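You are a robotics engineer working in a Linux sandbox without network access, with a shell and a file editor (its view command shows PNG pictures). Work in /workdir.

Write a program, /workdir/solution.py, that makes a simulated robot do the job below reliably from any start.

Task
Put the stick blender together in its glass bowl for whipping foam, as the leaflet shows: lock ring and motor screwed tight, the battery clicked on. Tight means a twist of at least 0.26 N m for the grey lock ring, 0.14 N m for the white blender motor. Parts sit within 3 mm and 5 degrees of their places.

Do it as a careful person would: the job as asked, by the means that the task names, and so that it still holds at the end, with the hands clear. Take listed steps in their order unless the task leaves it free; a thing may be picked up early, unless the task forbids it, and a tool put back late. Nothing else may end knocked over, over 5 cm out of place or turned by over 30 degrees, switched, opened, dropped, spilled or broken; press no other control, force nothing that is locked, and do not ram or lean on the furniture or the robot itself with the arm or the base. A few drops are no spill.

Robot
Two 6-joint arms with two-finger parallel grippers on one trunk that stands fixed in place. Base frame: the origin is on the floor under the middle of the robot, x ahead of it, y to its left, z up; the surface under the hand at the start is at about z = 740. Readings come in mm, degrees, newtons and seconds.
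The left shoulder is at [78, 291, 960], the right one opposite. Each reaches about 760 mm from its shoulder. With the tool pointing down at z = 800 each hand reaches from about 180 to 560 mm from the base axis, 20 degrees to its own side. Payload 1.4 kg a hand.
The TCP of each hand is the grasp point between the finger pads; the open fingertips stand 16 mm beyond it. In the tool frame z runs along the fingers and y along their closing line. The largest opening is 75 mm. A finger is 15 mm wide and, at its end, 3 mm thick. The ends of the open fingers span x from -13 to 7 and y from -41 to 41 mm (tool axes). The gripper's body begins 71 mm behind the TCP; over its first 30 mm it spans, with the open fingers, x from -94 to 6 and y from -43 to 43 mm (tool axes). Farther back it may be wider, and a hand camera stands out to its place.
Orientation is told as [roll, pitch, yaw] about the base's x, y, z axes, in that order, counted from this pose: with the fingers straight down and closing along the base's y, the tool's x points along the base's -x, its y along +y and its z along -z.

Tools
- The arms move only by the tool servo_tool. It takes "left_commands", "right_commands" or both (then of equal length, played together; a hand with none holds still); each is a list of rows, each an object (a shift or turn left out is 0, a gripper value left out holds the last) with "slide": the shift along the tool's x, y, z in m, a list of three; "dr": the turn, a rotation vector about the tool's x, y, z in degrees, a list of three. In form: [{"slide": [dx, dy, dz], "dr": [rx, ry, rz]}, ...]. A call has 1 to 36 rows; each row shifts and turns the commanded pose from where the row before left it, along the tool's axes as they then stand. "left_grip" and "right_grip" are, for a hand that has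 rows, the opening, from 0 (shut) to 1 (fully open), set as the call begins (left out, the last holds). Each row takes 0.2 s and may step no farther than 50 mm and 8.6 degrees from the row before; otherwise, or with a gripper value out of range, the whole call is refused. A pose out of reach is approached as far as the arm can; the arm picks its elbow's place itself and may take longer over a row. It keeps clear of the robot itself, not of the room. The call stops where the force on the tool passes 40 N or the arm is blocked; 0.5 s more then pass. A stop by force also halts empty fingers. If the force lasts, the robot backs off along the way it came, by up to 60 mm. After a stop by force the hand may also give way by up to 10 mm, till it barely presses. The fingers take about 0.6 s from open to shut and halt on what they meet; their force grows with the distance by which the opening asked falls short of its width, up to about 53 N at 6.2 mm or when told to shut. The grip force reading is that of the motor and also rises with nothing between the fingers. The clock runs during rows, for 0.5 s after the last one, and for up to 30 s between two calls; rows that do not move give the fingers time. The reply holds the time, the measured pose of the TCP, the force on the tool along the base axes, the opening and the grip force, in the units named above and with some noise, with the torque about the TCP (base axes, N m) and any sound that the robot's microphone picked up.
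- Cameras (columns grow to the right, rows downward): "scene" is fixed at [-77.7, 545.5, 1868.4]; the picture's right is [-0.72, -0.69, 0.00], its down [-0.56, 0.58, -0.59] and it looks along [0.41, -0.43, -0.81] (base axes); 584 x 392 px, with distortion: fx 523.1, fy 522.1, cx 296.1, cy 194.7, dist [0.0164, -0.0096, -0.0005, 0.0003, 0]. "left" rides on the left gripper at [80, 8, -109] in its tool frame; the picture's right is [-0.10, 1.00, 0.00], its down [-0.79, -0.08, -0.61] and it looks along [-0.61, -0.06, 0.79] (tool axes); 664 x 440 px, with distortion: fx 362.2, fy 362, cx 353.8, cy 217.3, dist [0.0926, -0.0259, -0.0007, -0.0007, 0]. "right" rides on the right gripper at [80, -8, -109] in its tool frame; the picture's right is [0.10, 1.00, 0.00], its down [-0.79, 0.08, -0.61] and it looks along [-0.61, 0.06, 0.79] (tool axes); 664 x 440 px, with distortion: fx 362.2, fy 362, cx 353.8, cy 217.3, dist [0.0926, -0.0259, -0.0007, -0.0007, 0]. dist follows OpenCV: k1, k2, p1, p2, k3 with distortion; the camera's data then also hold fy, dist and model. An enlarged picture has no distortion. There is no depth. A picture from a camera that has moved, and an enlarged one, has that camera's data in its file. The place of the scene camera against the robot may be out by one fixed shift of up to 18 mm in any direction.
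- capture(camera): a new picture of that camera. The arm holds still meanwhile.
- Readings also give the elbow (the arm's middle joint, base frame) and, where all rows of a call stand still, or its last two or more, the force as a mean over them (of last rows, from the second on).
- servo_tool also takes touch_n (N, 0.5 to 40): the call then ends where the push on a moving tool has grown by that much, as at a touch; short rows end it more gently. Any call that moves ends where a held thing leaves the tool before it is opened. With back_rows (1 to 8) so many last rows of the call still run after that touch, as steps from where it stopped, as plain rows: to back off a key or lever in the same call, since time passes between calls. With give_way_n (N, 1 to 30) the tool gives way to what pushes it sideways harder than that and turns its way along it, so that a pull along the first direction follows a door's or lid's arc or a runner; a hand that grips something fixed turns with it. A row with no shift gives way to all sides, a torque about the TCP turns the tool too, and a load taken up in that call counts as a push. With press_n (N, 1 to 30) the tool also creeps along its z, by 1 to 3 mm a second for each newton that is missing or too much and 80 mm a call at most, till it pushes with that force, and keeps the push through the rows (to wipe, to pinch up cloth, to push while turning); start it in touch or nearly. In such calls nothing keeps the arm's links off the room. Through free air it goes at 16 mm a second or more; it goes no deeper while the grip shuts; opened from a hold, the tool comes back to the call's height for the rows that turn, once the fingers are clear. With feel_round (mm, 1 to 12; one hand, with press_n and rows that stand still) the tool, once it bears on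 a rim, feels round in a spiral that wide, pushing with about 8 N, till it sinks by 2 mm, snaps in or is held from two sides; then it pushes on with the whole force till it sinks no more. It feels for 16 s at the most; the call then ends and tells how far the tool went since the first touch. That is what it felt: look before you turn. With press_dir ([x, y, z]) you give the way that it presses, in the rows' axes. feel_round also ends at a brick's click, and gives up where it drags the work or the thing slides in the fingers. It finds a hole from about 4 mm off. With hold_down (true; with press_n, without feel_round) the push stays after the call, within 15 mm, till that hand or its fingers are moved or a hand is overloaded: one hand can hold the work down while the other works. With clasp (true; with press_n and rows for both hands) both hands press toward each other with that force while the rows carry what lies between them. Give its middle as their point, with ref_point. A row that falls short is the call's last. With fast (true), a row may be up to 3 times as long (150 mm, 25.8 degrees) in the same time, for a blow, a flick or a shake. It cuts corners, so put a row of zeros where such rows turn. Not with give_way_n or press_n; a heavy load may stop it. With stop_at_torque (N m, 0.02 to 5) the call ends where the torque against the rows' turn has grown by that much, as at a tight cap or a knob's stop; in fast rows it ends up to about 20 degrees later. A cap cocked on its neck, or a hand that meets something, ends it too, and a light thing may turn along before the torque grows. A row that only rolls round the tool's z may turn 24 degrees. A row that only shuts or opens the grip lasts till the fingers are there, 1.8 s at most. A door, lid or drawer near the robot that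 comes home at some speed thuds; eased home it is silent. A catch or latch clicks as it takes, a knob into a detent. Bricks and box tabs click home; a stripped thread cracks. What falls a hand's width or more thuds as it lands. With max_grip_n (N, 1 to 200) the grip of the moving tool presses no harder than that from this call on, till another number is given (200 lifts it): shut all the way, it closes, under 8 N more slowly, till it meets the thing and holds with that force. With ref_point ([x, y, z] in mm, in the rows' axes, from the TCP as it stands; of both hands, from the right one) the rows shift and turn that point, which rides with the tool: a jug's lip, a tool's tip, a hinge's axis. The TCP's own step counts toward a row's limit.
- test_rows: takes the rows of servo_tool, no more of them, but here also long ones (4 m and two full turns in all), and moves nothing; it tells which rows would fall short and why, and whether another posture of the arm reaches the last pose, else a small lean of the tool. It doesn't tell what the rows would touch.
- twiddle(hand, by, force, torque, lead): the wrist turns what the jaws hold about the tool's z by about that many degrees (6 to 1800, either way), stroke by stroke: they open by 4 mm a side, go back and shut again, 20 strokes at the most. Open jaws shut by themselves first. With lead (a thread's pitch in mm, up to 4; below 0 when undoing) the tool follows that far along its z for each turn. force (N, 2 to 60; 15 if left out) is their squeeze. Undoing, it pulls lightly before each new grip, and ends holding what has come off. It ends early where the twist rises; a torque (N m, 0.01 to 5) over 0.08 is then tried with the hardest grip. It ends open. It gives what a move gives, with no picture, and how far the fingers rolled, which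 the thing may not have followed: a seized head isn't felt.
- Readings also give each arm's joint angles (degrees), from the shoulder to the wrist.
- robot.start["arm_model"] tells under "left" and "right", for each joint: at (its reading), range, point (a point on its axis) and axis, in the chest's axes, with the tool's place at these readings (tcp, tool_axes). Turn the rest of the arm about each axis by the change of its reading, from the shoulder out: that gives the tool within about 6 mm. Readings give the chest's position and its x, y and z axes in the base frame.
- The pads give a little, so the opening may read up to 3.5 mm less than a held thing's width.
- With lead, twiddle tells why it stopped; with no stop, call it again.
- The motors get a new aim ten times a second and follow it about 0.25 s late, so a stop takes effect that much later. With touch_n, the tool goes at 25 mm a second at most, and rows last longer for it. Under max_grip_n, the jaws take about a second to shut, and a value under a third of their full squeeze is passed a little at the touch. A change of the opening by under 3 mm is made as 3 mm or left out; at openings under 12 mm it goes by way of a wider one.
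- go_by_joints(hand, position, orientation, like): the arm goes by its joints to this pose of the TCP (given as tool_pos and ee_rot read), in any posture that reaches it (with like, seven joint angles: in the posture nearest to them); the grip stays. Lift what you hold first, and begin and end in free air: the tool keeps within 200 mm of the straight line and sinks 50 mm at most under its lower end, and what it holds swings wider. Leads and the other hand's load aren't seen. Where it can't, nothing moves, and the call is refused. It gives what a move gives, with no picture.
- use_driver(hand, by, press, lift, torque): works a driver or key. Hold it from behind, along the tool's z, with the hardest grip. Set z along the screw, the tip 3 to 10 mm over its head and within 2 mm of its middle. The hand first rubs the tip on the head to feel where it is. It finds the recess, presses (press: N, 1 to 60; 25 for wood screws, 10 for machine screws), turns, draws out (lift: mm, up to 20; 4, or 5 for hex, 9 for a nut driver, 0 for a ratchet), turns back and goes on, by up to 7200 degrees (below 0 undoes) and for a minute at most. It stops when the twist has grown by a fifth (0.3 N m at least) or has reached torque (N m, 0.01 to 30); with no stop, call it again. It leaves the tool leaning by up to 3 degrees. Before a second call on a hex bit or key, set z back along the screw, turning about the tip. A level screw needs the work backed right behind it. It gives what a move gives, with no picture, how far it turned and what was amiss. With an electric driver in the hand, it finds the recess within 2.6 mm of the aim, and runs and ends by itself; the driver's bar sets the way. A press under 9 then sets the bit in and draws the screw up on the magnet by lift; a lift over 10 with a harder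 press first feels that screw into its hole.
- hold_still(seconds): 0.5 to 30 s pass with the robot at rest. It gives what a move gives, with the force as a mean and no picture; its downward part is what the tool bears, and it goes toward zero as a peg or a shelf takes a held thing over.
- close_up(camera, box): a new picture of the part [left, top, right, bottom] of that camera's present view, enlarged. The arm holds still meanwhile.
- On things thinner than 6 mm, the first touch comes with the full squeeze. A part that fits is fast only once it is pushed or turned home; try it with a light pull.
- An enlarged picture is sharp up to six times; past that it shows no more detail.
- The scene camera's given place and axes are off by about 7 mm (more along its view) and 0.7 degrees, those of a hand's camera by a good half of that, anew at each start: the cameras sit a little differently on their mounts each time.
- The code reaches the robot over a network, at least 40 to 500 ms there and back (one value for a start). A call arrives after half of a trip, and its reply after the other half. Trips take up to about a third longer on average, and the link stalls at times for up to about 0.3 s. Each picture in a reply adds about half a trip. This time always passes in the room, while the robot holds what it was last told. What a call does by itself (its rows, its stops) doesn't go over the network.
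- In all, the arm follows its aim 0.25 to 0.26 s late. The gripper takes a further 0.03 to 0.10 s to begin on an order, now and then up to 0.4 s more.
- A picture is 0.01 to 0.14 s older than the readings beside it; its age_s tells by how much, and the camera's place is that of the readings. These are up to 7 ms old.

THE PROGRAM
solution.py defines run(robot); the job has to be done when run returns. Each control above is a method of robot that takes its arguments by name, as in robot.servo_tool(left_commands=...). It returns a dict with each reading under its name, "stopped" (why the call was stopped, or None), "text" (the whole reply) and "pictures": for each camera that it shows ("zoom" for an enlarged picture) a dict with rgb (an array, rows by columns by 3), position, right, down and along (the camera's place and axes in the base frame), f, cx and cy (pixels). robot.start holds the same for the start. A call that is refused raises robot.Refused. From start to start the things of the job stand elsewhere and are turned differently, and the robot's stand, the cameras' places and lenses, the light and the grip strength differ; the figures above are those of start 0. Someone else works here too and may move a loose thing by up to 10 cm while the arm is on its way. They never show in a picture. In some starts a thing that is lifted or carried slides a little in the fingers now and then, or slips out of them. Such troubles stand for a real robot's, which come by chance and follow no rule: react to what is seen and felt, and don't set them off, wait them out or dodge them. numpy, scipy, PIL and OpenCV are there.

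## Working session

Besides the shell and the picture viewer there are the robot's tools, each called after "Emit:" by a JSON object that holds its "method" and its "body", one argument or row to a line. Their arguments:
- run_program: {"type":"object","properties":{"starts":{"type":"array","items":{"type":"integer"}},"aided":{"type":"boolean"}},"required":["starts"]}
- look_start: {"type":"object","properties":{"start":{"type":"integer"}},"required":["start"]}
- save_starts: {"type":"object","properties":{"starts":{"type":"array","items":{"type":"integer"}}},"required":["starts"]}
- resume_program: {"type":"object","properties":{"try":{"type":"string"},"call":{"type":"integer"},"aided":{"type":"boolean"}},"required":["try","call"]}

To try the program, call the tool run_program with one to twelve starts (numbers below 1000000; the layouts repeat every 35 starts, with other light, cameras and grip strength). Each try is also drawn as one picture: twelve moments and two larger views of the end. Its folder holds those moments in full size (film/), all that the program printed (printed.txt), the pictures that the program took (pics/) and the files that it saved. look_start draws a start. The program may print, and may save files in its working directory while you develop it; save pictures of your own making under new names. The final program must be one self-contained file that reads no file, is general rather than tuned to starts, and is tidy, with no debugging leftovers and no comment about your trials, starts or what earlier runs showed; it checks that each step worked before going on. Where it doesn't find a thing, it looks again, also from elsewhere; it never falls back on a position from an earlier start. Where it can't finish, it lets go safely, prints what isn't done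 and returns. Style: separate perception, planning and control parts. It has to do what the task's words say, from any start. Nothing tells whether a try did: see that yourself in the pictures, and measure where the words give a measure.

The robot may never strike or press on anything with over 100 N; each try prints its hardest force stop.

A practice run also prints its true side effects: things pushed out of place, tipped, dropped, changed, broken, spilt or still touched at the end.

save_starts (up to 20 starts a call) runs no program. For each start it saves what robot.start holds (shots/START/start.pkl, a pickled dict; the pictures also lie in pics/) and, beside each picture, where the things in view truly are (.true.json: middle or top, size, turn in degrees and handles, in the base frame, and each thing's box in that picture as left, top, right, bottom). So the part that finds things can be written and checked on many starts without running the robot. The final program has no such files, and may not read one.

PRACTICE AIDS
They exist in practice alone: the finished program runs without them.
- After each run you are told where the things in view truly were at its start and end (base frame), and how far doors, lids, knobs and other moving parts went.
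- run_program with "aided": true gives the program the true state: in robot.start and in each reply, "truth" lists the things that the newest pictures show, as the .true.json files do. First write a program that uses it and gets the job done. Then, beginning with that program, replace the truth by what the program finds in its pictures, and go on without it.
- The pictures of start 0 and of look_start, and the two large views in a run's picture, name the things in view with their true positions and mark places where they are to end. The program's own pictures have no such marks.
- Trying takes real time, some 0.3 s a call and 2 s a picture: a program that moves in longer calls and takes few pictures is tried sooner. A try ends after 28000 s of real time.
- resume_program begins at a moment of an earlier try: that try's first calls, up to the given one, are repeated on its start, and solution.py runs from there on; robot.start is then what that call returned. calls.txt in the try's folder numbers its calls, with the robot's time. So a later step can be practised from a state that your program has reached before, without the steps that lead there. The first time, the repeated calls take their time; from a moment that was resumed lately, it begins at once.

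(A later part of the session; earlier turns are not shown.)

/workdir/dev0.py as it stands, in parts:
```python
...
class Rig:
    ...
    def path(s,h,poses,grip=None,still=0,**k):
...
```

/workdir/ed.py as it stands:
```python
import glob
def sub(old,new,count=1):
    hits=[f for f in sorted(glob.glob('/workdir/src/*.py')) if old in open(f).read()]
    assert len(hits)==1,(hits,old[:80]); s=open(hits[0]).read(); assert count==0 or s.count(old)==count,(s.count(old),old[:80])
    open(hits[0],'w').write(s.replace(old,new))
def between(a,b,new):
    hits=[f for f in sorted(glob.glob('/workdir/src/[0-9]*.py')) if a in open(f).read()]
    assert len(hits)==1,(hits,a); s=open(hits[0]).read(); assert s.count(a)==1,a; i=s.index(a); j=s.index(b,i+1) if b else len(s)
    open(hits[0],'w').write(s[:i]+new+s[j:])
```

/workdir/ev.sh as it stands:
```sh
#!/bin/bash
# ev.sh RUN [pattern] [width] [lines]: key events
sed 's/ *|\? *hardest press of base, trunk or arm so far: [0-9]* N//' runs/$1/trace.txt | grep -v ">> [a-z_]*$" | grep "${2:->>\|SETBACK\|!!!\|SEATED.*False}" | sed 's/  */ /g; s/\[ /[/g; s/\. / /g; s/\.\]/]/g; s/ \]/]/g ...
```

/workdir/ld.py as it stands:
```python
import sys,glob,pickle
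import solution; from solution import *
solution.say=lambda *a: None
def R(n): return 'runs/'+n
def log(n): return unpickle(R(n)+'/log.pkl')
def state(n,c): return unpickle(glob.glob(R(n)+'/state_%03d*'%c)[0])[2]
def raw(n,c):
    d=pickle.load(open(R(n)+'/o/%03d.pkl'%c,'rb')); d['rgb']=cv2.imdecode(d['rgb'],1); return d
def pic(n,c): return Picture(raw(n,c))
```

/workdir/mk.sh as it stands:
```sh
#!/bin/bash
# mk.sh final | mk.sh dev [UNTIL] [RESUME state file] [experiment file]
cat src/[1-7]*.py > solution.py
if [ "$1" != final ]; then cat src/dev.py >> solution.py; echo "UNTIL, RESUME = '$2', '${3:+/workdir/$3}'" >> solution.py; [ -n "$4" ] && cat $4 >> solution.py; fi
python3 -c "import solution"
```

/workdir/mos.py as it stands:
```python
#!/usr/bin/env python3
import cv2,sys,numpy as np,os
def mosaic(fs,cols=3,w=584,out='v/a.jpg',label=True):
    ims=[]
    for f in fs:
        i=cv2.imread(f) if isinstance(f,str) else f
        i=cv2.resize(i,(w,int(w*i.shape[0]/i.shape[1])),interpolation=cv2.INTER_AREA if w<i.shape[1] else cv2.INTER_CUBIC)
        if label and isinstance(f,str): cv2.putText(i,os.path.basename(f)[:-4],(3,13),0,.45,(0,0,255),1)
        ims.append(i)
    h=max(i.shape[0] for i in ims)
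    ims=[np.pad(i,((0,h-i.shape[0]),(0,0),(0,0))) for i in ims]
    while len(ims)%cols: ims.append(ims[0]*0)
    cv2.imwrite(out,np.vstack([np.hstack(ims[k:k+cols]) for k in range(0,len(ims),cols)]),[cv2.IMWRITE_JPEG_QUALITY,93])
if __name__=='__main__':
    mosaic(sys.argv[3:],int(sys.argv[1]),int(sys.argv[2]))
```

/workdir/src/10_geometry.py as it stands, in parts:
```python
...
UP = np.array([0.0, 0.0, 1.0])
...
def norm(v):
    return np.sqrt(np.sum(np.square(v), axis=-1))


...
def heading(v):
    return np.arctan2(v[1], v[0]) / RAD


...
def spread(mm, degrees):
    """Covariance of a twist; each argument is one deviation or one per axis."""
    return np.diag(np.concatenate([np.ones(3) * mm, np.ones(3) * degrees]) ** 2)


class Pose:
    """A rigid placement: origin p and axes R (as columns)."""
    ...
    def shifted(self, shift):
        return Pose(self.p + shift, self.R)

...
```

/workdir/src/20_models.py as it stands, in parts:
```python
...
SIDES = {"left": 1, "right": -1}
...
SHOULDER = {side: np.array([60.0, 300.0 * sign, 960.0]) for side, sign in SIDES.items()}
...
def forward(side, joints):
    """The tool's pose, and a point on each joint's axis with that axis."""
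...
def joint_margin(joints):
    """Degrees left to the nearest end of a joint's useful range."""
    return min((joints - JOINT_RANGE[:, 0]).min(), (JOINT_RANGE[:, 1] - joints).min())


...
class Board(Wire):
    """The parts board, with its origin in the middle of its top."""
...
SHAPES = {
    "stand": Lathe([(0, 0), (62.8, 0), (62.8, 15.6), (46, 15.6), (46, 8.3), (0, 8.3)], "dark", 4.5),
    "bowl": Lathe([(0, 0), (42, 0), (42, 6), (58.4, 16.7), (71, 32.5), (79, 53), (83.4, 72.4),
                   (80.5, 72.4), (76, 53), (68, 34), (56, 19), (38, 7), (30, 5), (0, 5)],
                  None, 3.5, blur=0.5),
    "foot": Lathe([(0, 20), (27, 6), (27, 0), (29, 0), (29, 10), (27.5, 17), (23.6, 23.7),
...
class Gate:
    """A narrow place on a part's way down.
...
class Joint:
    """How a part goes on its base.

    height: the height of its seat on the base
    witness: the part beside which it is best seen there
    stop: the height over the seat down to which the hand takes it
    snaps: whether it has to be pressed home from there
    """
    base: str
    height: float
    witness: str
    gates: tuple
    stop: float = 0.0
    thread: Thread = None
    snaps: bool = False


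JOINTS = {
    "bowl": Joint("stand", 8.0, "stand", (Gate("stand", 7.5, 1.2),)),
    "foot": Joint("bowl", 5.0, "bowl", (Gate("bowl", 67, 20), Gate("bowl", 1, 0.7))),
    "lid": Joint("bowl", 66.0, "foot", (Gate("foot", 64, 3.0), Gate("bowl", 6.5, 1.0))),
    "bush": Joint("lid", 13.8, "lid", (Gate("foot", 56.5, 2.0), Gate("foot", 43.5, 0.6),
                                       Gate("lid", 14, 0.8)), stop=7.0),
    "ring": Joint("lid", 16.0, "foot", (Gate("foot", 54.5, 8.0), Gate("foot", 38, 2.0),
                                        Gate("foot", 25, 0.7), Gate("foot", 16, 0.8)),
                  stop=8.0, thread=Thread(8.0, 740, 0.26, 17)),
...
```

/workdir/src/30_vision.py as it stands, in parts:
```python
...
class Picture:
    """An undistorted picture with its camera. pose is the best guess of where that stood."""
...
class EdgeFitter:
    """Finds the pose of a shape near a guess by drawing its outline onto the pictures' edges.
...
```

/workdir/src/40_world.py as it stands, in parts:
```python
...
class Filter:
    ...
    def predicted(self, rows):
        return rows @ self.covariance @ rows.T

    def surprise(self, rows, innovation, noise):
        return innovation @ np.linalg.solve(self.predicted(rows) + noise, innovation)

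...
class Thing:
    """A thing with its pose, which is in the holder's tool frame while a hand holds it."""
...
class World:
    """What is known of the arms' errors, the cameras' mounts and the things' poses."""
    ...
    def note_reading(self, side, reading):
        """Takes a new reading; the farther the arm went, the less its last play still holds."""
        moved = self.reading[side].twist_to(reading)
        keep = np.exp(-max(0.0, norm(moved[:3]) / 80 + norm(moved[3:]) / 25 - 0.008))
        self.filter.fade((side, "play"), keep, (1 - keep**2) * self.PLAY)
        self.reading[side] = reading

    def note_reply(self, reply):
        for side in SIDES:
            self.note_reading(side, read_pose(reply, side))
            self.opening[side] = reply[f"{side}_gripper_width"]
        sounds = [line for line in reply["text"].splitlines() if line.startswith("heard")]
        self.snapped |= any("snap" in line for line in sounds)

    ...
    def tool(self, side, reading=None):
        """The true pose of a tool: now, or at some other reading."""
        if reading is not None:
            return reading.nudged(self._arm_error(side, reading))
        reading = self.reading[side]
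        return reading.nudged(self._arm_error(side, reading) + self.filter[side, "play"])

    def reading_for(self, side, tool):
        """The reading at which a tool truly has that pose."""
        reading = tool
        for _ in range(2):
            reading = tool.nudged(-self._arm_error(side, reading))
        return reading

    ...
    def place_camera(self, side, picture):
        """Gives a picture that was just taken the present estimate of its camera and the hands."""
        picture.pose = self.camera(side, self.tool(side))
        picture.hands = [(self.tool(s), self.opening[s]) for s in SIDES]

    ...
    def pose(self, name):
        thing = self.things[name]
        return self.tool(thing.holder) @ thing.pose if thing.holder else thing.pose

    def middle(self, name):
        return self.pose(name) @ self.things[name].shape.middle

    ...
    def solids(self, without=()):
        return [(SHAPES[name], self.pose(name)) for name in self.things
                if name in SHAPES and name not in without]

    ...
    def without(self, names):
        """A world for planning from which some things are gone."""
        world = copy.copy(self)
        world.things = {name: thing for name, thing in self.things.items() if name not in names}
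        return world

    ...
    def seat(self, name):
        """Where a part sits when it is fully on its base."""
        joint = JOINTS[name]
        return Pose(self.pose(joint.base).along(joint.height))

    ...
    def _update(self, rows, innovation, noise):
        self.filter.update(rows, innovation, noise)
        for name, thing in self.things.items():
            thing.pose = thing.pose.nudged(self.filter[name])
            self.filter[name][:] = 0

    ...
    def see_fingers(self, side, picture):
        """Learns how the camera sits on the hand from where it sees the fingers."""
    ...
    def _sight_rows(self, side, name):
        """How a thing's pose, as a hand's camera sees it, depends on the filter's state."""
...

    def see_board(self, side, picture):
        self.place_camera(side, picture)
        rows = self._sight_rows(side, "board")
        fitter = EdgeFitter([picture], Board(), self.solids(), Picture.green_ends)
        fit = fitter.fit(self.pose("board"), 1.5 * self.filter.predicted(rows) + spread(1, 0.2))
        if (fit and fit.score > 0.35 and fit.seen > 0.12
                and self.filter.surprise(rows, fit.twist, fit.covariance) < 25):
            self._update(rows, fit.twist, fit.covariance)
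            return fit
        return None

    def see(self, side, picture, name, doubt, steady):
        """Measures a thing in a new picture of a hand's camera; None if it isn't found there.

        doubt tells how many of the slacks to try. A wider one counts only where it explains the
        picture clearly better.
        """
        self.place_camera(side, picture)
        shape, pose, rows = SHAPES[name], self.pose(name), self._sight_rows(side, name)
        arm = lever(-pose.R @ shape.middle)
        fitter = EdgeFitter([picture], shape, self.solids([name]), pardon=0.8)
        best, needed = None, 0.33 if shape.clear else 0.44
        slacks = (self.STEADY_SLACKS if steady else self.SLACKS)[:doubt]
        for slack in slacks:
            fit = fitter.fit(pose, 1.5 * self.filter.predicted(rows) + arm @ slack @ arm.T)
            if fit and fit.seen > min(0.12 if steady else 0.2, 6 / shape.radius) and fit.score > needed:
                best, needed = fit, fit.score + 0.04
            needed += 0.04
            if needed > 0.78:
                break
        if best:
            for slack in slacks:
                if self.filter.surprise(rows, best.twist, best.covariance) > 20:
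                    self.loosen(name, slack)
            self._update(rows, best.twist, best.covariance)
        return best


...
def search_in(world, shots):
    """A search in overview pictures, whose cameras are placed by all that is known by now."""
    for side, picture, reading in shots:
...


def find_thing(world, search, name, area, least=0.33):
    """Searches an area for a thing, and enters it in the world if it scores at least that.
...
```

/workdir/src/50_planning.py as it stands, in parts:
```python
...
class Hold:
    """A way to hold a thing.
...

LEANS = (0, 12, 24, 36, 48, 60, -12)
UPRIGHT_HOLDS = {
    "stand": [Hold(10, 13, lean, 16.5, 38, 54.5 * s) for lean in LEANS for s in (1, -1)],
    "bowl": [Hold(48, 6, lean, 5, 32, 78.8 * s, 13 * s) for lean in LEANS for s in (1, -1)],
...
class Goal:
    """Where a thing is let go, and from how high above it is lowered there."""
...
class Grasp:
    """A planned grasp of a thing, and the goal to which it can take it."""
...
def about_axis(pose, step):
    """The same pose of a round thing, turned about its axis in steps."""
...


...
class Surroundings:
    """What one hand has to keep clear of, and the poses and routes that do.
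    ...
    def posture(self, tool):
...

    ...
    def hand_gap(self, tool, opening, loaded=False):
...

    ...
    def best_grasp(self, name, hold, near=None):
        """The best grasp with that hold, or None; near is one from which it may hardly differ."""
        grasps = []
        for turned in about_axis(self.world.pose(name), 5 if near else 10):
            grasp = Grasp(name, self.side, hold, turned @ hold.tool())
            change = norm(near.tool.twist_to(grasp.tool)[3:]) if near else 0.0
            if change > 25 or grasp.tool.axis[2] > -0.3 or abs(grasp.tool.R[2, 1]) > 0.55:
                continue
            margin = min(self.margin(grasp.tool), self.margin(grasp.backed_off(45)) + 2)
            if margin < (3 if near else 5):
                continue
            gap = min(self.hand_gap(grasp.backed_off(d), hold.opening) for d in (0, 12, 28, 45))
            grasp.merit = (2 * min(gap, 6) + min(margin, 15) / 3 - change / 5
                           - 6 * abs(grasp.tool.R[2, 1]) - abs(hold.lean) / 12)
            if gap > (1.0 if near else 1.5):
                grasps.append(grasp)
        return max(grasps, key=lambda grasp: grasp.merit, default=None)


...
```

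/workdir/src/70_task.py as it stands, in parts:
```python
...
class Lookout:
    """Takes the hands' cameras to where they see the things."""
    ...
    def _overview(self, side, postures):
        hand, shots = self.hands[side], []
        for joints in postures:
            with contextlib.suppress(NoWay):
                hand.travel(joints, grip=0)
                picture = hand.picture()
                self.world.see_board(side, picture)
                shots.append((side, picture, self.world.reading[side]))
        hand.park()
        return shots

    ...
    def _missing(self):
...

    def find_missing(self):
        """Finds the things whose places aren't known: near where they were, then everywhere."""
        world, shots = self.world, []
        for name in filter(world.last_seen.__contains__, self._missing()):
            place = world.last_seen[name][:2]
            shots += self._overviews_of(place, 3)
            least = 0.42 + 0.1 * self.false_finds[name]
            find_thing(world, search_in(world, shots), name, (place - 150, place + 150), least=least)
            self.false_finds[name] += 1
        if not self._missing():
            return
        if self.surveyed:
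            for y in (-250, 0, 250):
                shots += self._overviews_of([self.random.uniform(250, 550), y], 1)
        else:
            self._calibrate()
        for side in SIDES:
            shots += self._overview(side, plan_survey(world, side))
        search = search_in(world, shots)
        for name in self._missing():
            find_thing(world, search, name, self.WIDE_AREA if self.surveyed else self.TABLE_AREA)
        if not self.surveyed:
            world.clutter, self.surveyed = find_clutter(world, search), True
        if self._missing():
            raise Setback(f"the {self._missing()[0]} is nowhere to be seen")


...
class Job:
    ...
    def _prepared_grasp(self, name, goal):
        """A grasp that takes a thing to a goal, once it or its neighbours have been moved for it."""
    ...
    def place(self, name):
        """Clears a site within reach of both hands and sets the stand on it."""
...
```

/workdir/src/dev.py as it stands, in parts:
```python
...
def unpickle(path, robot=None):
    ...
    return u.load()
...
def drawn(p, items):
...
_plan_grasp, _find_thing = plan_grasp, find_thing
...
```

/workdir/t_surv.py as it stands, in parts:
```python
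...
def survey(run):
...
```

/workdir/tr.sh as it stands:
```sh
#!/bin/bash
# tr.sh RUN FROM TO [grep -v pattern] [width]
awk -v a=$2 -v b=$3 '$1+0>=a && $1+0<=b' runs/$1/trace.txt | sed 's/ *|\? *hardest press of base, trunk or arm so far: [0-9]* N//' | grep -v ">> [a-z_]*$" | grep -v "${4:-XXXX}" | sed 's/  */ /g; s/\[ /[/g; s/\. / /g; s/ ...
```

View /workdir/v/a.jpg

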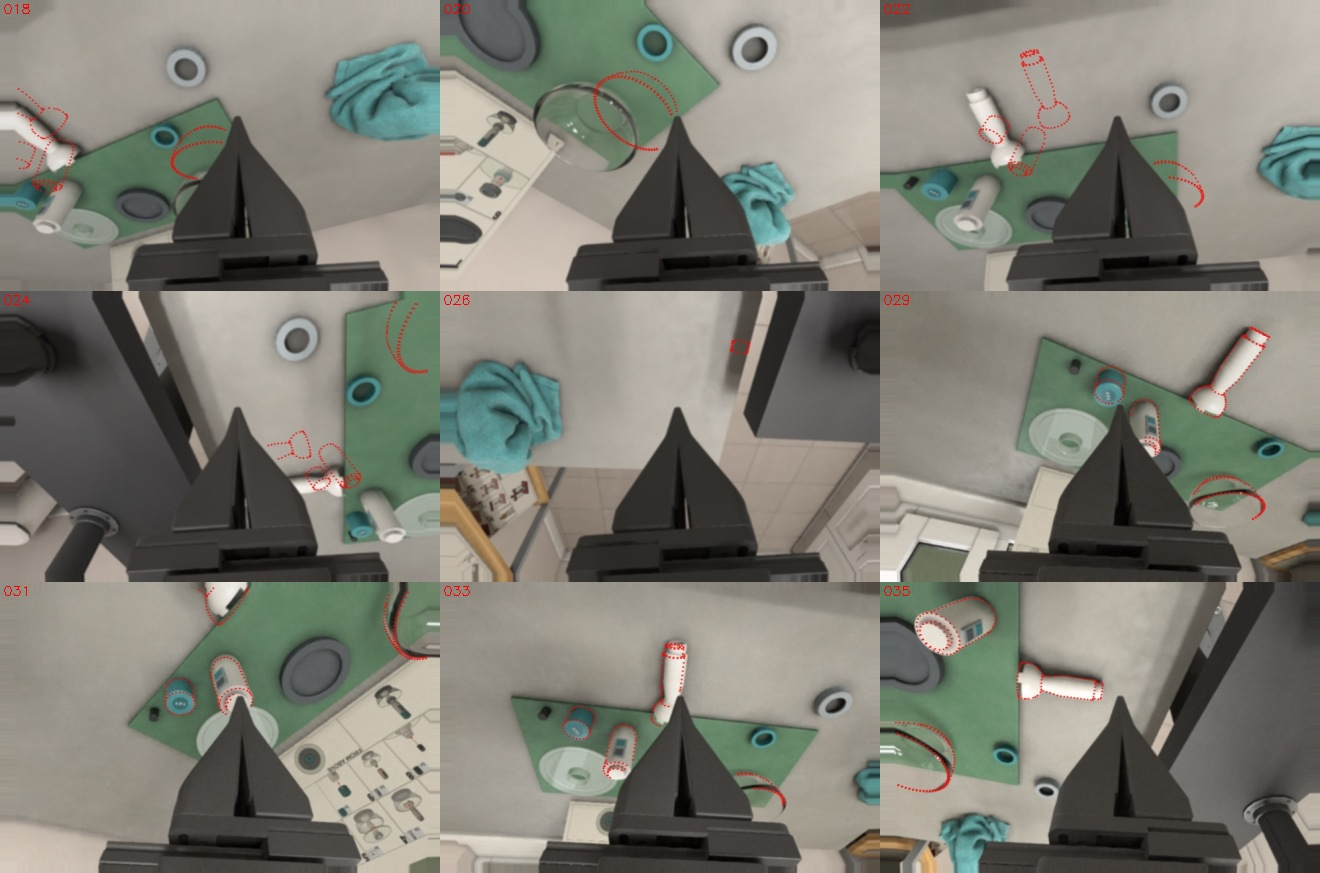

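```bash
cd /workdir && cat t_surv.py && python3 t_surv.py runs/031_start58
```

```text
# t_surv.py [find] RUN... : replays surveys offline
from ld import *
import os,time
def survey(run):
    st=pickle.load(open(R(run)+'/start.pkl','rb')); w=World(st); shots=[]; truth={}; notes=[]
    for t in st.get('truth',[]):
        for x in list(SHAPES)+['board']:
            if t['name'].replace(' pack','').endswith(x): truth[x]=t
    for i,f in enumerate(sorted(glob.glob(R(run)+'/o/0[0-3]*.pkl'))[:14]):
        c=int(f[-7:-4]); d=raw(run,c); truth={**d['truth'],**truth}; w.note_reply(d['reply']); p=Picture(d); p.call=c; p.truth=d['truth']; s=d['side']
        if i<4: g=w.see_fingers(s,p)
        else: g=w.see_board(s,p); shots.append((s,p,w.reading[s]))
        notes.append('%02.0f'%(g.score*100) if g else '--')
    return w,shots,truth,notes
if __name__=='__main__':
  find=sys.argv[1]=='find'
  for run in sys.argv[1+find:]:
    run=os.path.basename(run); w,shots,truth,notes=survey(run)
    b=w.pose('board'); print(run[-7:],' '.join(notes),(b.p-truth['board']['centre']).round() if 'board' in truth else '',end=' ')
    if find:
        t0=time.time(); s=search_in(w,shots)
        for n in Lookout.SEARCH_ORDER:
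            f=solution._find_thing(w,s,n,Lookout.TABLE_AREA)
            e=norm(w.middle(n)-truth[n]['centre']) if f else 0
            print(n[:3]+('%02.0f:%.0f'%(f.score*100,e)+'!!'*int(e>12) if f else 'NONE'),end=' ')
    print(flush=True)
start58 93 91 94 94 44 -- -- -- -- -- -- -- -- -- [ 99. -19.   4.] 
```

```bash
cd /workdir && cat > t4.py <<'EOF'
from ld import *
from t_surv import survey
w,shots,truth,notes=survey(sys.argv[1])
print(w.pose('board').p, heading(w.pose('board').R[:,0]), truth['board'], w.filter['left','arm'],w.filter['right','arm'])
search_in(w,shots)
fs=[]
for s,p,r in shots[:3]+shots[5:8]:
    im=drawn(p,[(Board(),w.pose('board'),(0,0,255)),(Board(),Pose(np.array(truth['board']['centre'])+[0,0,4]),(255,0,0))]); cv2.imwrite('v/b%d.jpg'%p.call,im); fs.append('v/b%d.jpg'%p.call)
import os; os.system('python3 mos.py 3 440 '+' '.join(fs))
EOF
python3 t4.py 031_start58
```

```text
[679.  -98.9 747.9] 1.427281069493311 {'name': 'green parts board', 'centre': [580.0, -80.0, 744.0], 'size': [600.0, 290.0, 8.0], 'yaw': -90.0, 'tilt': 0, 'foot_top_z': [740.0, 748.0]} [-0.2 -0.9 -0.9 -8.3 -0.1  0.9  0.3  0.4 -0.4  0.1  0.2 -0.  -0.3 -0.  -0.  -1.1] [ 0.   0.   0.   0.   0.   0.   0.3  0.3  0.   0.   0.   0.   0.   0.   0.  -0.7]
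```

View /workdir/v/a.jpg

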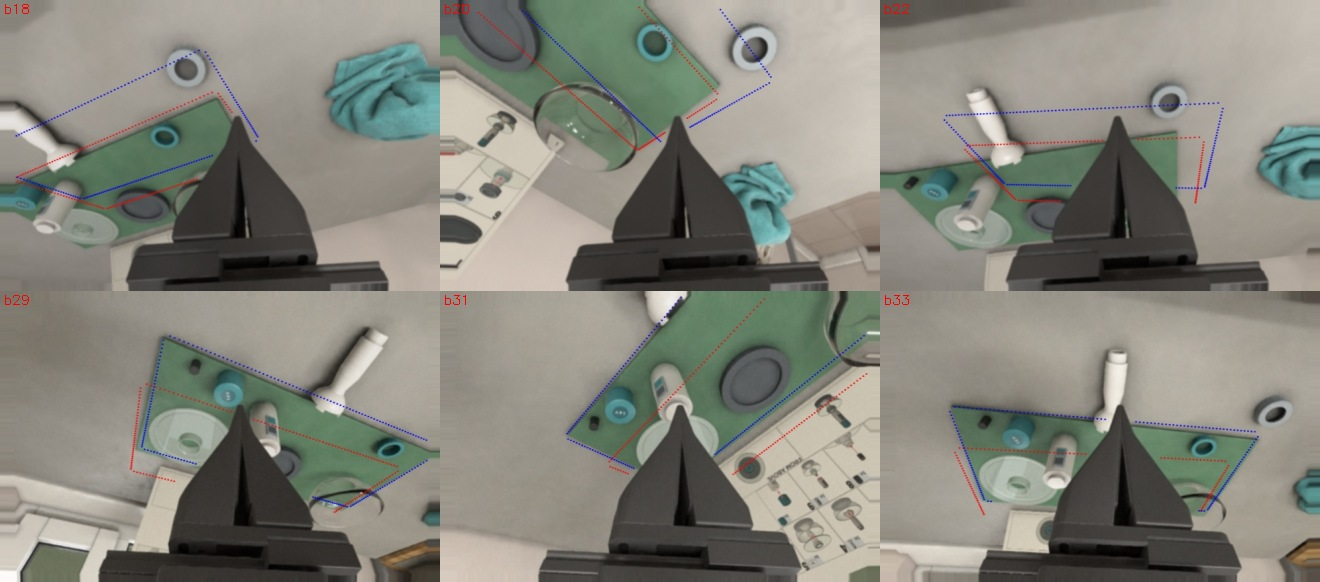

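```bash
cd /workdir && cat > t5.py <<'EOF'
from ld import *
import os,time
def load(run):
    st=pickle.load(open(R(run)+'/start.pkl','rb')); w=World(st); shots=[]; truth={}
    for t in st.get('truth',[]):
        for x in list(SHAPES)+['board']:
            if t['name'].replace(' pack','').endswith(x): truth[x]=t
    for i,f in enumerate(sorted(glob.glob(R(run)+'/o/0[0-3]*.pkl'))[:14]):
        c=int(f[-7:-4]); d=raw(run,c); truth={**d['truth'],**truth}; w.note_reply(d['reply']); p=Picture(d); p.call=c; p.truth=d['truth']; s=d['side']
        if i<4: g=w.see_fingers(s,p)
        else: shots.append((s,p,w.reading[s]))
    return w,shots,truth
if __name__=='__main__':
  for run in sys.argv[1:]:
    run=os.path.basename(run); w,shots,truth=load(run); print(run[-7:],end=' '); t0=time.time()
    for first in (0,1,2,3,5,6,7):
        v=copy.deepcopy(w); tot=0
        for s,p,r in shots[first:]+shots[:first]:
            v.note_reading(s,r); f=v.see_board(s,p); tot+=f.score if f else 0
        print('%.1f:%.0f'%(tot,norm((v.pose('board').p-truth['board']['centre'])[:2]) if 'board' in truth else -1),end=' ')
    print('%.0fs'%(time.time()-t0),flush=True)
EOF
python3 t5.py runs/031_* & python3 t5.py runs/030_* > /tmp/o5; wait; cat /tmp/o5
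```

```text
start44 6.3:3 6.3:3 6.4:3 6.4:3 6.3:3 6.4:3 6.4:3 10s
start49 7.1:3 7.1:3 7.1:3 7.1:3 7.1:4 7.1:3 7.0:3 11s
start51 5.8:3 5.7:3 5.8:3 5.8:3 5.8:3 5.8:3 5.8:3 11s
start52 6.7:1 6.6:4 6.6:3 2.9:107 6.7:2 6.7:2 6.7:2 11s
start53 5.6:3 5.7:3 5.7:3 5.7:3 5.6:3 5.6:3 5.6:3 11s
start54 6.8:3 6.8:3 6.8:4 6.8:3 6.8:4 6.8:4 6.8:4 11s
start55 5.1:2 5.2:3 5.1:3 5.1:2 5.1:4 5.1:3 5.1:3 11s
start56 6.5:3 6.5:3 6.5:3 6.5:3 6.5:3 6.5:3 6.5:3 11s
start58 0.4:101 7.4:2 7.1:2 5.1:8 7.2:2 7.2:2 7.2:2 11s
start59 5.8:2 5.8:3 5.8:3 5.8:3 5.8:4 5.8:3 5.8:3 11s
start60 6.0:3 6.0:3 6.0:3 6.0:3 6.0:3 6.0:3 6.0:3 11s
start61 5.5:2 5.5:2 5.5:2 5.5:2 5.5:3 5.6:3 5.6:2 10s
start22 5.9:3 5.9:2 5.9:3 4.2:12 5.9:3 5.9:3 5.9:3 11s
start37 5.5:4 5.5:4 5.5:4 5.5:4 5.5:4 5.6:4 5.6:4 11s
start39 6.3:3 6.4:3 6.4:3 3.8:10 6.3:3 6.3:3 6.3:3 11s
start41 6.2:-1 6.2:-1 6.2:-1 6.1:-1 6.2:-1 6.2:-1 6.2:-1 11s
start42 6.2:4 6.3:4 6.2:4 1.5:79 6.1:4 6.2:4 6.2:3 11s
start43 5.8:2 5.7:2 5.7:2 5.7:2 5.7:1 5.8:2 5.8:2 11s
start44 6.3:3 6.4:3 6.4:3 6.4:3 6.3:3 6.4:3 6.4:3 11s
start45 6.9:3 6.9:3 6.9:3 6.9:3 6.9:3 6.9:3 6.9:3 11s
start46 6.3:2 6.3:2 6.3:2 6.3:2 6.3:2 6.3:2 6.3:2 11s
start47 5.0:3 5.0:3 5.0:4 5.0:3 5.0:3 5.0:5 5.0:4 11s
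start49 7.1:3 7.1:3 7.1:3 7.1:3 7.1:4 7.1:3 7.0:3 11s
start50 6.8:3 6.9:3 6.9:3 2.9:92 6.8:5 6.8:4 6.8:4 11s
```

```bash
cd /workdir && python3 - <<'EOF'
from ed import *
between("    def see_board(self, side, picture):","    def see(self, side, picture, name",'''    def see_board(self, side, picture):
        """Measures the board in a picture; tells how much of its outline was found there."""
        self.place_camera(side, picture)
        rows = self._sight_rows(side, "board")
        fitter = EdgeFitter([picture], Board(), self.solids(), Picture.green_ends)
        fit = fitter.fit(self.pose("board"), 1.5 * self.filter.predicted(rows) + spread(1, 0.2))
        if (fit and fit.score > 0.35 and fit.seen > 0.12
                and self.filter.surprise(rows, fit.twist, fit.covariance) < 25):
            self._update(rows, fit.twist, fit.covariance)
            return fit.score
        return 0.0

    def _see_board_in(self, shots):
        present, score = dict(self.reading), 0.0
        for side, picture, reading in shots:
            self.note_reading(side, reading)
            score += self.see_board(side, picture)
        for side in SIDES:
            self.note_reading(side, present[side])
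        return score

    def find_board(self, shots):
        """Learns the board's place and the arms' errors from overviews.

        A wrong first fit would spoil all that follow, so the order that fits best is taken.
        """
        orders = [shots[first:] + shots[:first] for first in range(0, len(shots) + 1, 2)]
        self._see_board_in(max(orders, key=lambda order: copy.deepcopy(self)._see_board_in(order)))

''')
sub("""                picture = hand.picture()
                self.world.see_board(side, picture)
                shots.append""","""                picture = hand.picture()
                if self.surveyed:
                    self.world.see_board(side, picture)
                shots.append""")
sub("""        search = search_in(world, shots)
        for name in self._missing():
            find_thing(world, search, name, self.WIDE""","""        if not self.surveyed:
            world.find_board(shots)
        search = search_in(world, shots)
        for name in self._missing():
            find_thing(world, search, name, self.WIDE""")
EOF
./mk.sh dev; cat > t_surv.py <<'EOF'
# t_surv.py [find] RUN... : replays surveys offline
from ld import *
import os,time
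def survey(run):
    st=pickle.load(open(R(run)+'/start.pkl','rb')); w=World(st); shots=[]; truth={}
    for t in st.get('truth',[]):
        for x in list(SHAPES)+['board']:
            if t['name'].replace(' pack','').endswith(x): truth[x]=t
    for i,f in enumerate(sorted(glob.glob(R(run)+'/o/0[0-3]*.pkl'))[:14]):
        c=int(f[-7:-4]); d=raw(run,c); truth={**d['truth'],**truth}; w.note_reply(d['reply']); p=Picture(d); p.call=c; p.truth=d['truth']; s=d['side']
        if i<4: g=w.see_fingers(s,p)
        else: shots.append((s,p,w.reading[s]))
    w.find_board(shots)
    return w,shots,truth
if __name__=='__main__':
  find=sys.argv[1]=='find'
  for run in sys.argv[1+find:]:
    run=os.path.basename(run); w,shots,truth=survey(run)
    b=w.pose('board'); print(run[-7:],(b.p-truth['board']['centre']).round() if 'board' in truth else '',end=' ')
    if find:
        t0=time.time(); s=search_in(w,shots)
        for n in Lookout.SEARCH_ORDER:
            f=solution._find_thing(w,s,n,Lookout.TABLE_AREA)
            e=norm(w.middle(n)-truth[n]['centre']) if f else 0
            print(n[:3]+('%02.0f:%.0f'%(f.score*100,e)+'!!'*int(e>12) if f else 'NONE'),end=' ')
    print(flush=True)
EOF
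python3 t_surv.py find 031_start58 &
cat > t6.py <<'EOF'
from ld import *
import json
for i in range(35):
    T={}
    for f in glob.glob('shots/%d/pics/*.true.json'%i):
        d=json.load(open(f)); d=d if isinstance(d,list) else d.get('things',d)
        for t in d: T[t['name'].replace(' pack','').split()[-1]]=t
    print(i,*['%s%.0f'%(n[0],min(norm((np.array(T[n]['centre'])-SHOULDER[s])[:2]) for s in SIDES)) for n in('stand','bowl','lid') if n in T],end='; ')
print()
j=unpickle(glob.glob('runs/031_start55/state_038*')[0])[2]; w=j.world; P=w.pose('stand')
w0=w.without([n for n in SHAPES if n!='stand'])
for side in SIDES:
  room=Surroundings(w0,side,alone=True)
  for slant in (0,15,30):
    print(side,slant,end=': ')
    for lean in (24,36,42,48,54,60):
        best=(-99,)
        for s in (1,-1):
          hold=Hold(10,13,lean,16.5,38,54.5*s,slant*s)
          for t in about_axis(P,5):
            g=Grasp('stand',side,hold,t@hold.tool())
            m=joint_margin(room.posture(g.tool))
            if m>best[0]: best=(m,room.hand_gap(g.tool,38),norm((forward(side,room.posture(g.tool))[0].p-w.reading_for(side,g.tool).p)))
        print(lean,np.round(best),end=' ')
    print()
EOF
python3 t6.py; wait
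```

```text
0 s614 b577 l588; 1 s569 b607 l566; 2 s633 b579 l566; 3 s507 b522 l530; 4 s583 b531 l530; 5 s586 b525 l542; 6 s592 b587 l573; 7 s561 b592 l547; 8 s624 b599 l545; 9 s602 b513 l513; 10 s595 b529 l511; 11 s592 b594 l569; 12 s660 b575 l588; 13 s642 b574 l562; 14 s573 b516 l544; 15 s533 b618 l530; 16 s583 b539 l519; 17 s590 b612 l566; 18 s606 b532 l520; 19 s597 b553 l511; 20 s718 b642 l621; 21 s629 b571 l579; 22 s578 b593 l575; 23 s602 b595 l566; 24 s571 b595 l566; 25 s577 b532 l520; 26 s662 b571 l579; 27 s578 b538 l503; 28 s553 b530 l509; 29 s572 b566 l516; 30 s618 b571 l579; 31 s619 b588 l572; 32 s505 b574 l515; 33 s521 b582 l514; 34 s601 b571 l588; 
left 0: 24 [ -8.   2. 130.] 36 [-8.  2. 82.] 42 [-8.  2. 60.] 48 [-8.  2. 39.] 54 [-8.  2. 20.] 60 [ -8. -11.   4.] 
left 15: 24 [ -8.   7. 106.] 36 [-8.  7. 60.] 42 [-8.  7. 39.] 48 [-8.  7. 20.] 54 [-8.  4.  3.] 60 [ 17. -11.   0.] 
left 30: 24 [-8.  5. 87.] 36 [-8.  5. 41.] 42 [11.  5.  0.] 48 [21.  5.  0.] 54 [27.  3.  0.] 60 [ 32. -10.   0.] 
right 0: 24 [ -8.   2. 143.] 36 [-8.  2. 97.] 42 [-8.  2. 75.] 48 [-8.  2. 55.] 54 [19.  2.  0.] 60 [ 32. -10.   0.] 
right 15: 24 [ -8.   7. 175.] 36 [ -8.   7. 127.] 42 [6. 7. 0.] 48 [23.  7.  0.] 54 [33.  5.  0.] 60 [ 41. -10.   0.] 
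right 30: 24 [21.  5.  0.] 36 [32.  5.  0.] 42 [38.  5.  0.] 48 [43.  5.  0.] 54 [47.  4.  0.] 60 [49. -8.  0.] 
start58 [ 2. -1.  3.] sta52:6 lid44:4 bow57:5 bus53:6 bat68:2 rin69:6 mot52:4 foo48:3 cou67:4 
```

```bash
cd /workdir && python3 - <<'EOF'
from ed import *
sub("LEANS = (0, 12, 24, 36, 48, 60, -12)","LEANS = (0, 12, 24, 36, 46, 54, 60, -12)")
sub("""    "stand": [Hold(10, 13, lean, 16.5, 38, 54.5 * s) for lean in LEANS for s in (1, -1)],""","""    "stand": [Hold(10, 13, lean, 16.5, 38, 54.5 * s, slant * s)
              for lean in LEANS for s in (1, -1) for slant in (0, 14) if lean > 3 * slant or not slant],""")
sub("- 6 * abs(grasp.tool.R[2, 1]) - abs(hold.lean) / 12)","- 6 * abs(grasp.tool.R[2, 1]) - abs(hold.lean) / 12 - abs(hold.slant))")
EOF
./mk.sh dev
cat > t2.py <<'EOF'
# t2.py STATEFILE : plans the rest of the job offline
from ld import *
import time
j=unpickle(glob.glob(sys.argv[1])[0])[2]; t=time.time()
def shift(g):
    print(' ',g.name,g.side,g.hold.tip,g.hold.lean,g.hold.slant,'m%.0f'%g.merit,g.goal.pose.p.round(),'%.0fs'%(time.time()-t)); j.world.things[g.name]=Thing(SHAPES[g.name],g.goal.pose)
j.mover.shift=shift
for a,n in j.todo:
    if a=='place': j.place(n)
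    if a=='mount':
        J=JOINTS[n]; shift(j._prepared_grasp(n,Goal(j.world.seat(n).shifted(UP*J.stop),J.gates[0].height+20-J.stop))); j.world.things[n].pose=j.world.seat(n)
EOF
python3 t2.py 'runs/031_start55/state_038*'; ./ev.sh 031_start59 'SEATED ring\|SEATED bush\|GATE ring\|GATE bush'; ./tr.sh 031_start59 244 268 XXX 140
```

```text
  foot left 62 -45 0.0 m30 [330. 320. 739.] 4s
  stand right 10 54 0 m14 [295. -40. 739.] 6s
  bowl left 48 0 13 m19 [295. -40. 747.] 7s
  foot left 92 12 0.0 m33 [295. -40. 752.] 8s
  lid right 12.5 36 0.0 m21 [295. -40. 813.] 9s
  bush left 9 12 0.0 m26 [295. -40. 834.] 11s
  ring left 5 12 0.0 m28 [295. -40. 837.] 12s
  coupling right 12 0 0.0 m27 [295. -40. 876.] 13s
  motor right 30 -65 0.0 m27 [295. -40. 875.] 14s
  battery right 16 24 0.0 m32 [295. -40. 975.] 16s
196 GATE bush 56.5 calls 5 [1.6 53.4 0.2]
202 GATE bush 43.5 calls 6 [1.6 39.2 0.3]
207 GATE bush 14 calls 5 [0.2 10.8 0.1]
212 SEATED bush True [0.6 -0.6 0.1] true [0 0 9] 0
228 GATE ring 54.5 calls 1 [3.5 58.5 0.1]
233 GATE ring 38 calls 5 [2.5 34.1 0.2]
243 GATE ring 25 calls 10 [2.9 22.2 0.2]
249 GATE ring 16 calls 6 [2.2 12.4 0.2]
254 SEATED ring False [2.7 6.3 0.1] true [0 0 18] 0
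266 SEATED ring False [2.7 6.2 0] true [0 0 18] 0
282 GATE ring 16 calls 5 [3.8 12.1 0.5]
287 SEATED ring False [2.6 6.1 0.4] true [0 0 18] 0
299 SEATED ring True [2.6 6.1 0.2] true [0 0 18] 0
390 SEATED ring False [3 -0.1 0.3] true [0 0 12] 0
244 l _pass_gate.move 1 [270 -44 873] miss [0.8 -0.5 1.5 -0.1 -0.2 -0] F [1 1 1] Mz -0.02 w 57.5
245 see r ring ok 0.74 /0.53 moved [0.1 -0.1 0.1] 0.0 err [1.6 1.7 -0.5] tilt 0.2/0
245 see r foot ok 0.74 /0.26 moved [0 0 -0] 0.0 err [0.8 1.2 -1.7] tilt 0.2/0
246 see l ring ok 0.81 /0.66 moved [0 0 -0] 0.0 err [1.5 1.7 -0.6] tilt 0.2/0
246 see l foot ok 0.80 /0.47 moved [0 -0.1 0] 0.0 err [0.8 1.1 -1.7] tilt 0.2/0
247 l settle.peck 4 [269 -43 871] miss [-0.1 -0.2 0.5 0.1 0 0.2] F [0 0 1] Mz -0.04 w 57.5
248 l _pass_gate.peck 9 [268 -44 864] miss [-1 -0.8 0.2 0.1 -0.1 0.1] F [0 0 1] Mz -0.02 w 57.5
249 see r ring ok 0.79 /0.49 moved [0.5 0 0.3] 0.0 err [0.3 1.3 -0.7] tilt 0.2/0
249 see r foot ok 0.73 /0.23 moved [0 0 -0] 0.0 err [1.8 1.1 -1.7] tilt 0.2/0
249 GATE ring 16 calls 6 [2.2 12.4 0.2]
250 l mount.move 5 [269 -44 858] miss [-0.8 -0.8 -1.6 0.3 -0.1 -0.1] F [1 -1 7] Mz 0.00 w 57.5
251 l release.grip 1 [269 -44 858] miss [-0.4 -0.9 -1.1 0.1 0 -0] F [0 1 0] Mz 0.03 w 72.7
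252 l rise.move 8 [269 -45 918] miss [0 -1.6 -0.5 -0.1 -0.3 0] F [0 -1 -1] Mz -0.02 w 72.7
253 see r ring ok 0.80 /0.76 moved [0.3 0.6 -1.8] 0.0 err [1.2 1.1 -0.9] tilt 0.0/0
253 see r foot ok 0.60,0.61,0.63 /0.47 moved [0 0 -0] 0.0 err [1.7 1 -1.6] tilt 0.2/0
254 see l ring ok 0.84 /0.61 moved [-0.1 -0.9 0.4] 0.1 err [1.2 0.1 -0.5] tilt 0.1/0
254 see l foot ok 0.79 /0.55 moved [0 -0.3 0.1] 0.0 err [1.7 0.9 -1.6] tilt 0.2/0
254 SEATED ring False [2.7 6.3 0.1] true [0 0 18] 0
254 SETBACK the ring does not sit right
254 STEP recover
255 l withdraw.relax 1 [267 -42 918] miss [-1.7 1.1 -0.6 0.4 0.3 -0.1] F [0 1 -1] Mz -0.01 w 72.7
256 l rise.move 6 [268 -45 963] miss [-0.5 -1 -1.1 -0.4 -0.1 -0.1] F [-1 3 -1] Mz -0.01 w 72.7
257 l park.travel 35 [241 425 1012] miss [-0.9 -0.6 0.1 0.2 0 0.5] F [1 1 2] Mz -0.01 w 72.7
258 r withdraw.relax 1 [227 -189 938] miss [0 -0.1 -0.3 0 0 -0.1] F [0 0 -2] Mz 0.01 w 75.0
259 r rise.move 6 [227 -189 983] miss [0.5 -0.1 -0.3 0.1 -0.1 -0.2] F [-1 0 -2] Mz 0.01 w 75.0
260 r park.travel 28 [244 -417 1008] miss [-0.4 0.2 -0.3 0 0.4 0.1] F [-1 1 -2] Mz 0.03 w 75.0
260 STEP mount_ring
261 l watch.travel 36 [251 -23 897] miss [-2.9 -1.5 -1.1 0.2 0.8 -0.6] F [0 0 1] Mz -0.01 w 72.7
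262 see l ring ok 0.82 /0.67 moved [0 0 -0] 0.2 err [1.3 0.7 -0.8] tilt 0.1/0
262 see l foot ok 0.66,0.66 /0.48 moved [0 0 0] 0.0 err [1.7 0.9 -1.6] tilt 0.1/0
263 l park.travel 36 [242 426 1013] miss [-0.2 0.4 0.7 0.3 0.2 0.7] F [0 0 -1] Mz 0.01 w 72.7
264 r watch.travel 36 [250 -71 897] miss [0.1 -1.3 -1.1 -0.5 -0.2 -0.1] F [0 0 1] Mz 0.00 w 75.0
265 see r ring ok 0.80 /0.73 moved [0 0 -0.1] 0.1 err [1.4 0.7 -0.9] tilt 0.0/0
265 see r foot ok 0.63,0.63,0.63 /0.49 moved [0 0 0] 0.0 err [1.7 0.9 -1.6] tilt 0.2/0
266 r park.travel 36 [244 -417 1007] miss [-0.1 0.7 -0.8 0.3 0.1 -0.2] F [0 1 -1] Mz -0.01 w 75.0
266 SEATED ring False [2.7 6.2 0] true [0 0 18] 0
266 plan ring right 5 0 merit 25.8 [57 22 107 51 0 -63] to [269.6 -47 837] 2.9s
267 r take.travel 33 [269 -43 900] miss [-0.8 1 -0.8 0.4 0.5 -0] F [-1 -2 -1] Mz 0.00 w 75.0
268 see r ring ok 0.76 /0.68 moved [0 0 -0.1] 0.1 err [1.4 0.7 -1] tilt 0.0/0
```

```bash
cd /workdir && python3 - <<'EOF'
from ed import *
sub('''    "ring": Joint("lid", 16.0, "foot", (Gate("foot", 54.5, 8.0), Gate("foot", 38, 2.0),
                                        Gate("foot", 25, 0.7), Gate("foot", 16, 0.8)),''','''    "ring": Joint("foot", 77.0, "foot", (Gate("foot", 54.5, 8.0), Gate("foot", 38, 2.0),
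                                         Gate("foot", 25, 0.7), Gate("foot", 16, 0.8)),''')
sub('''    """How a part goes on its base.

    height: the height of its seat on the base
''','''    """How a part goes on.

    base, height: the part over whose underside its seat lies, and how high
''')
EOF
./mk.sh dev
```

```text
(no output)
```

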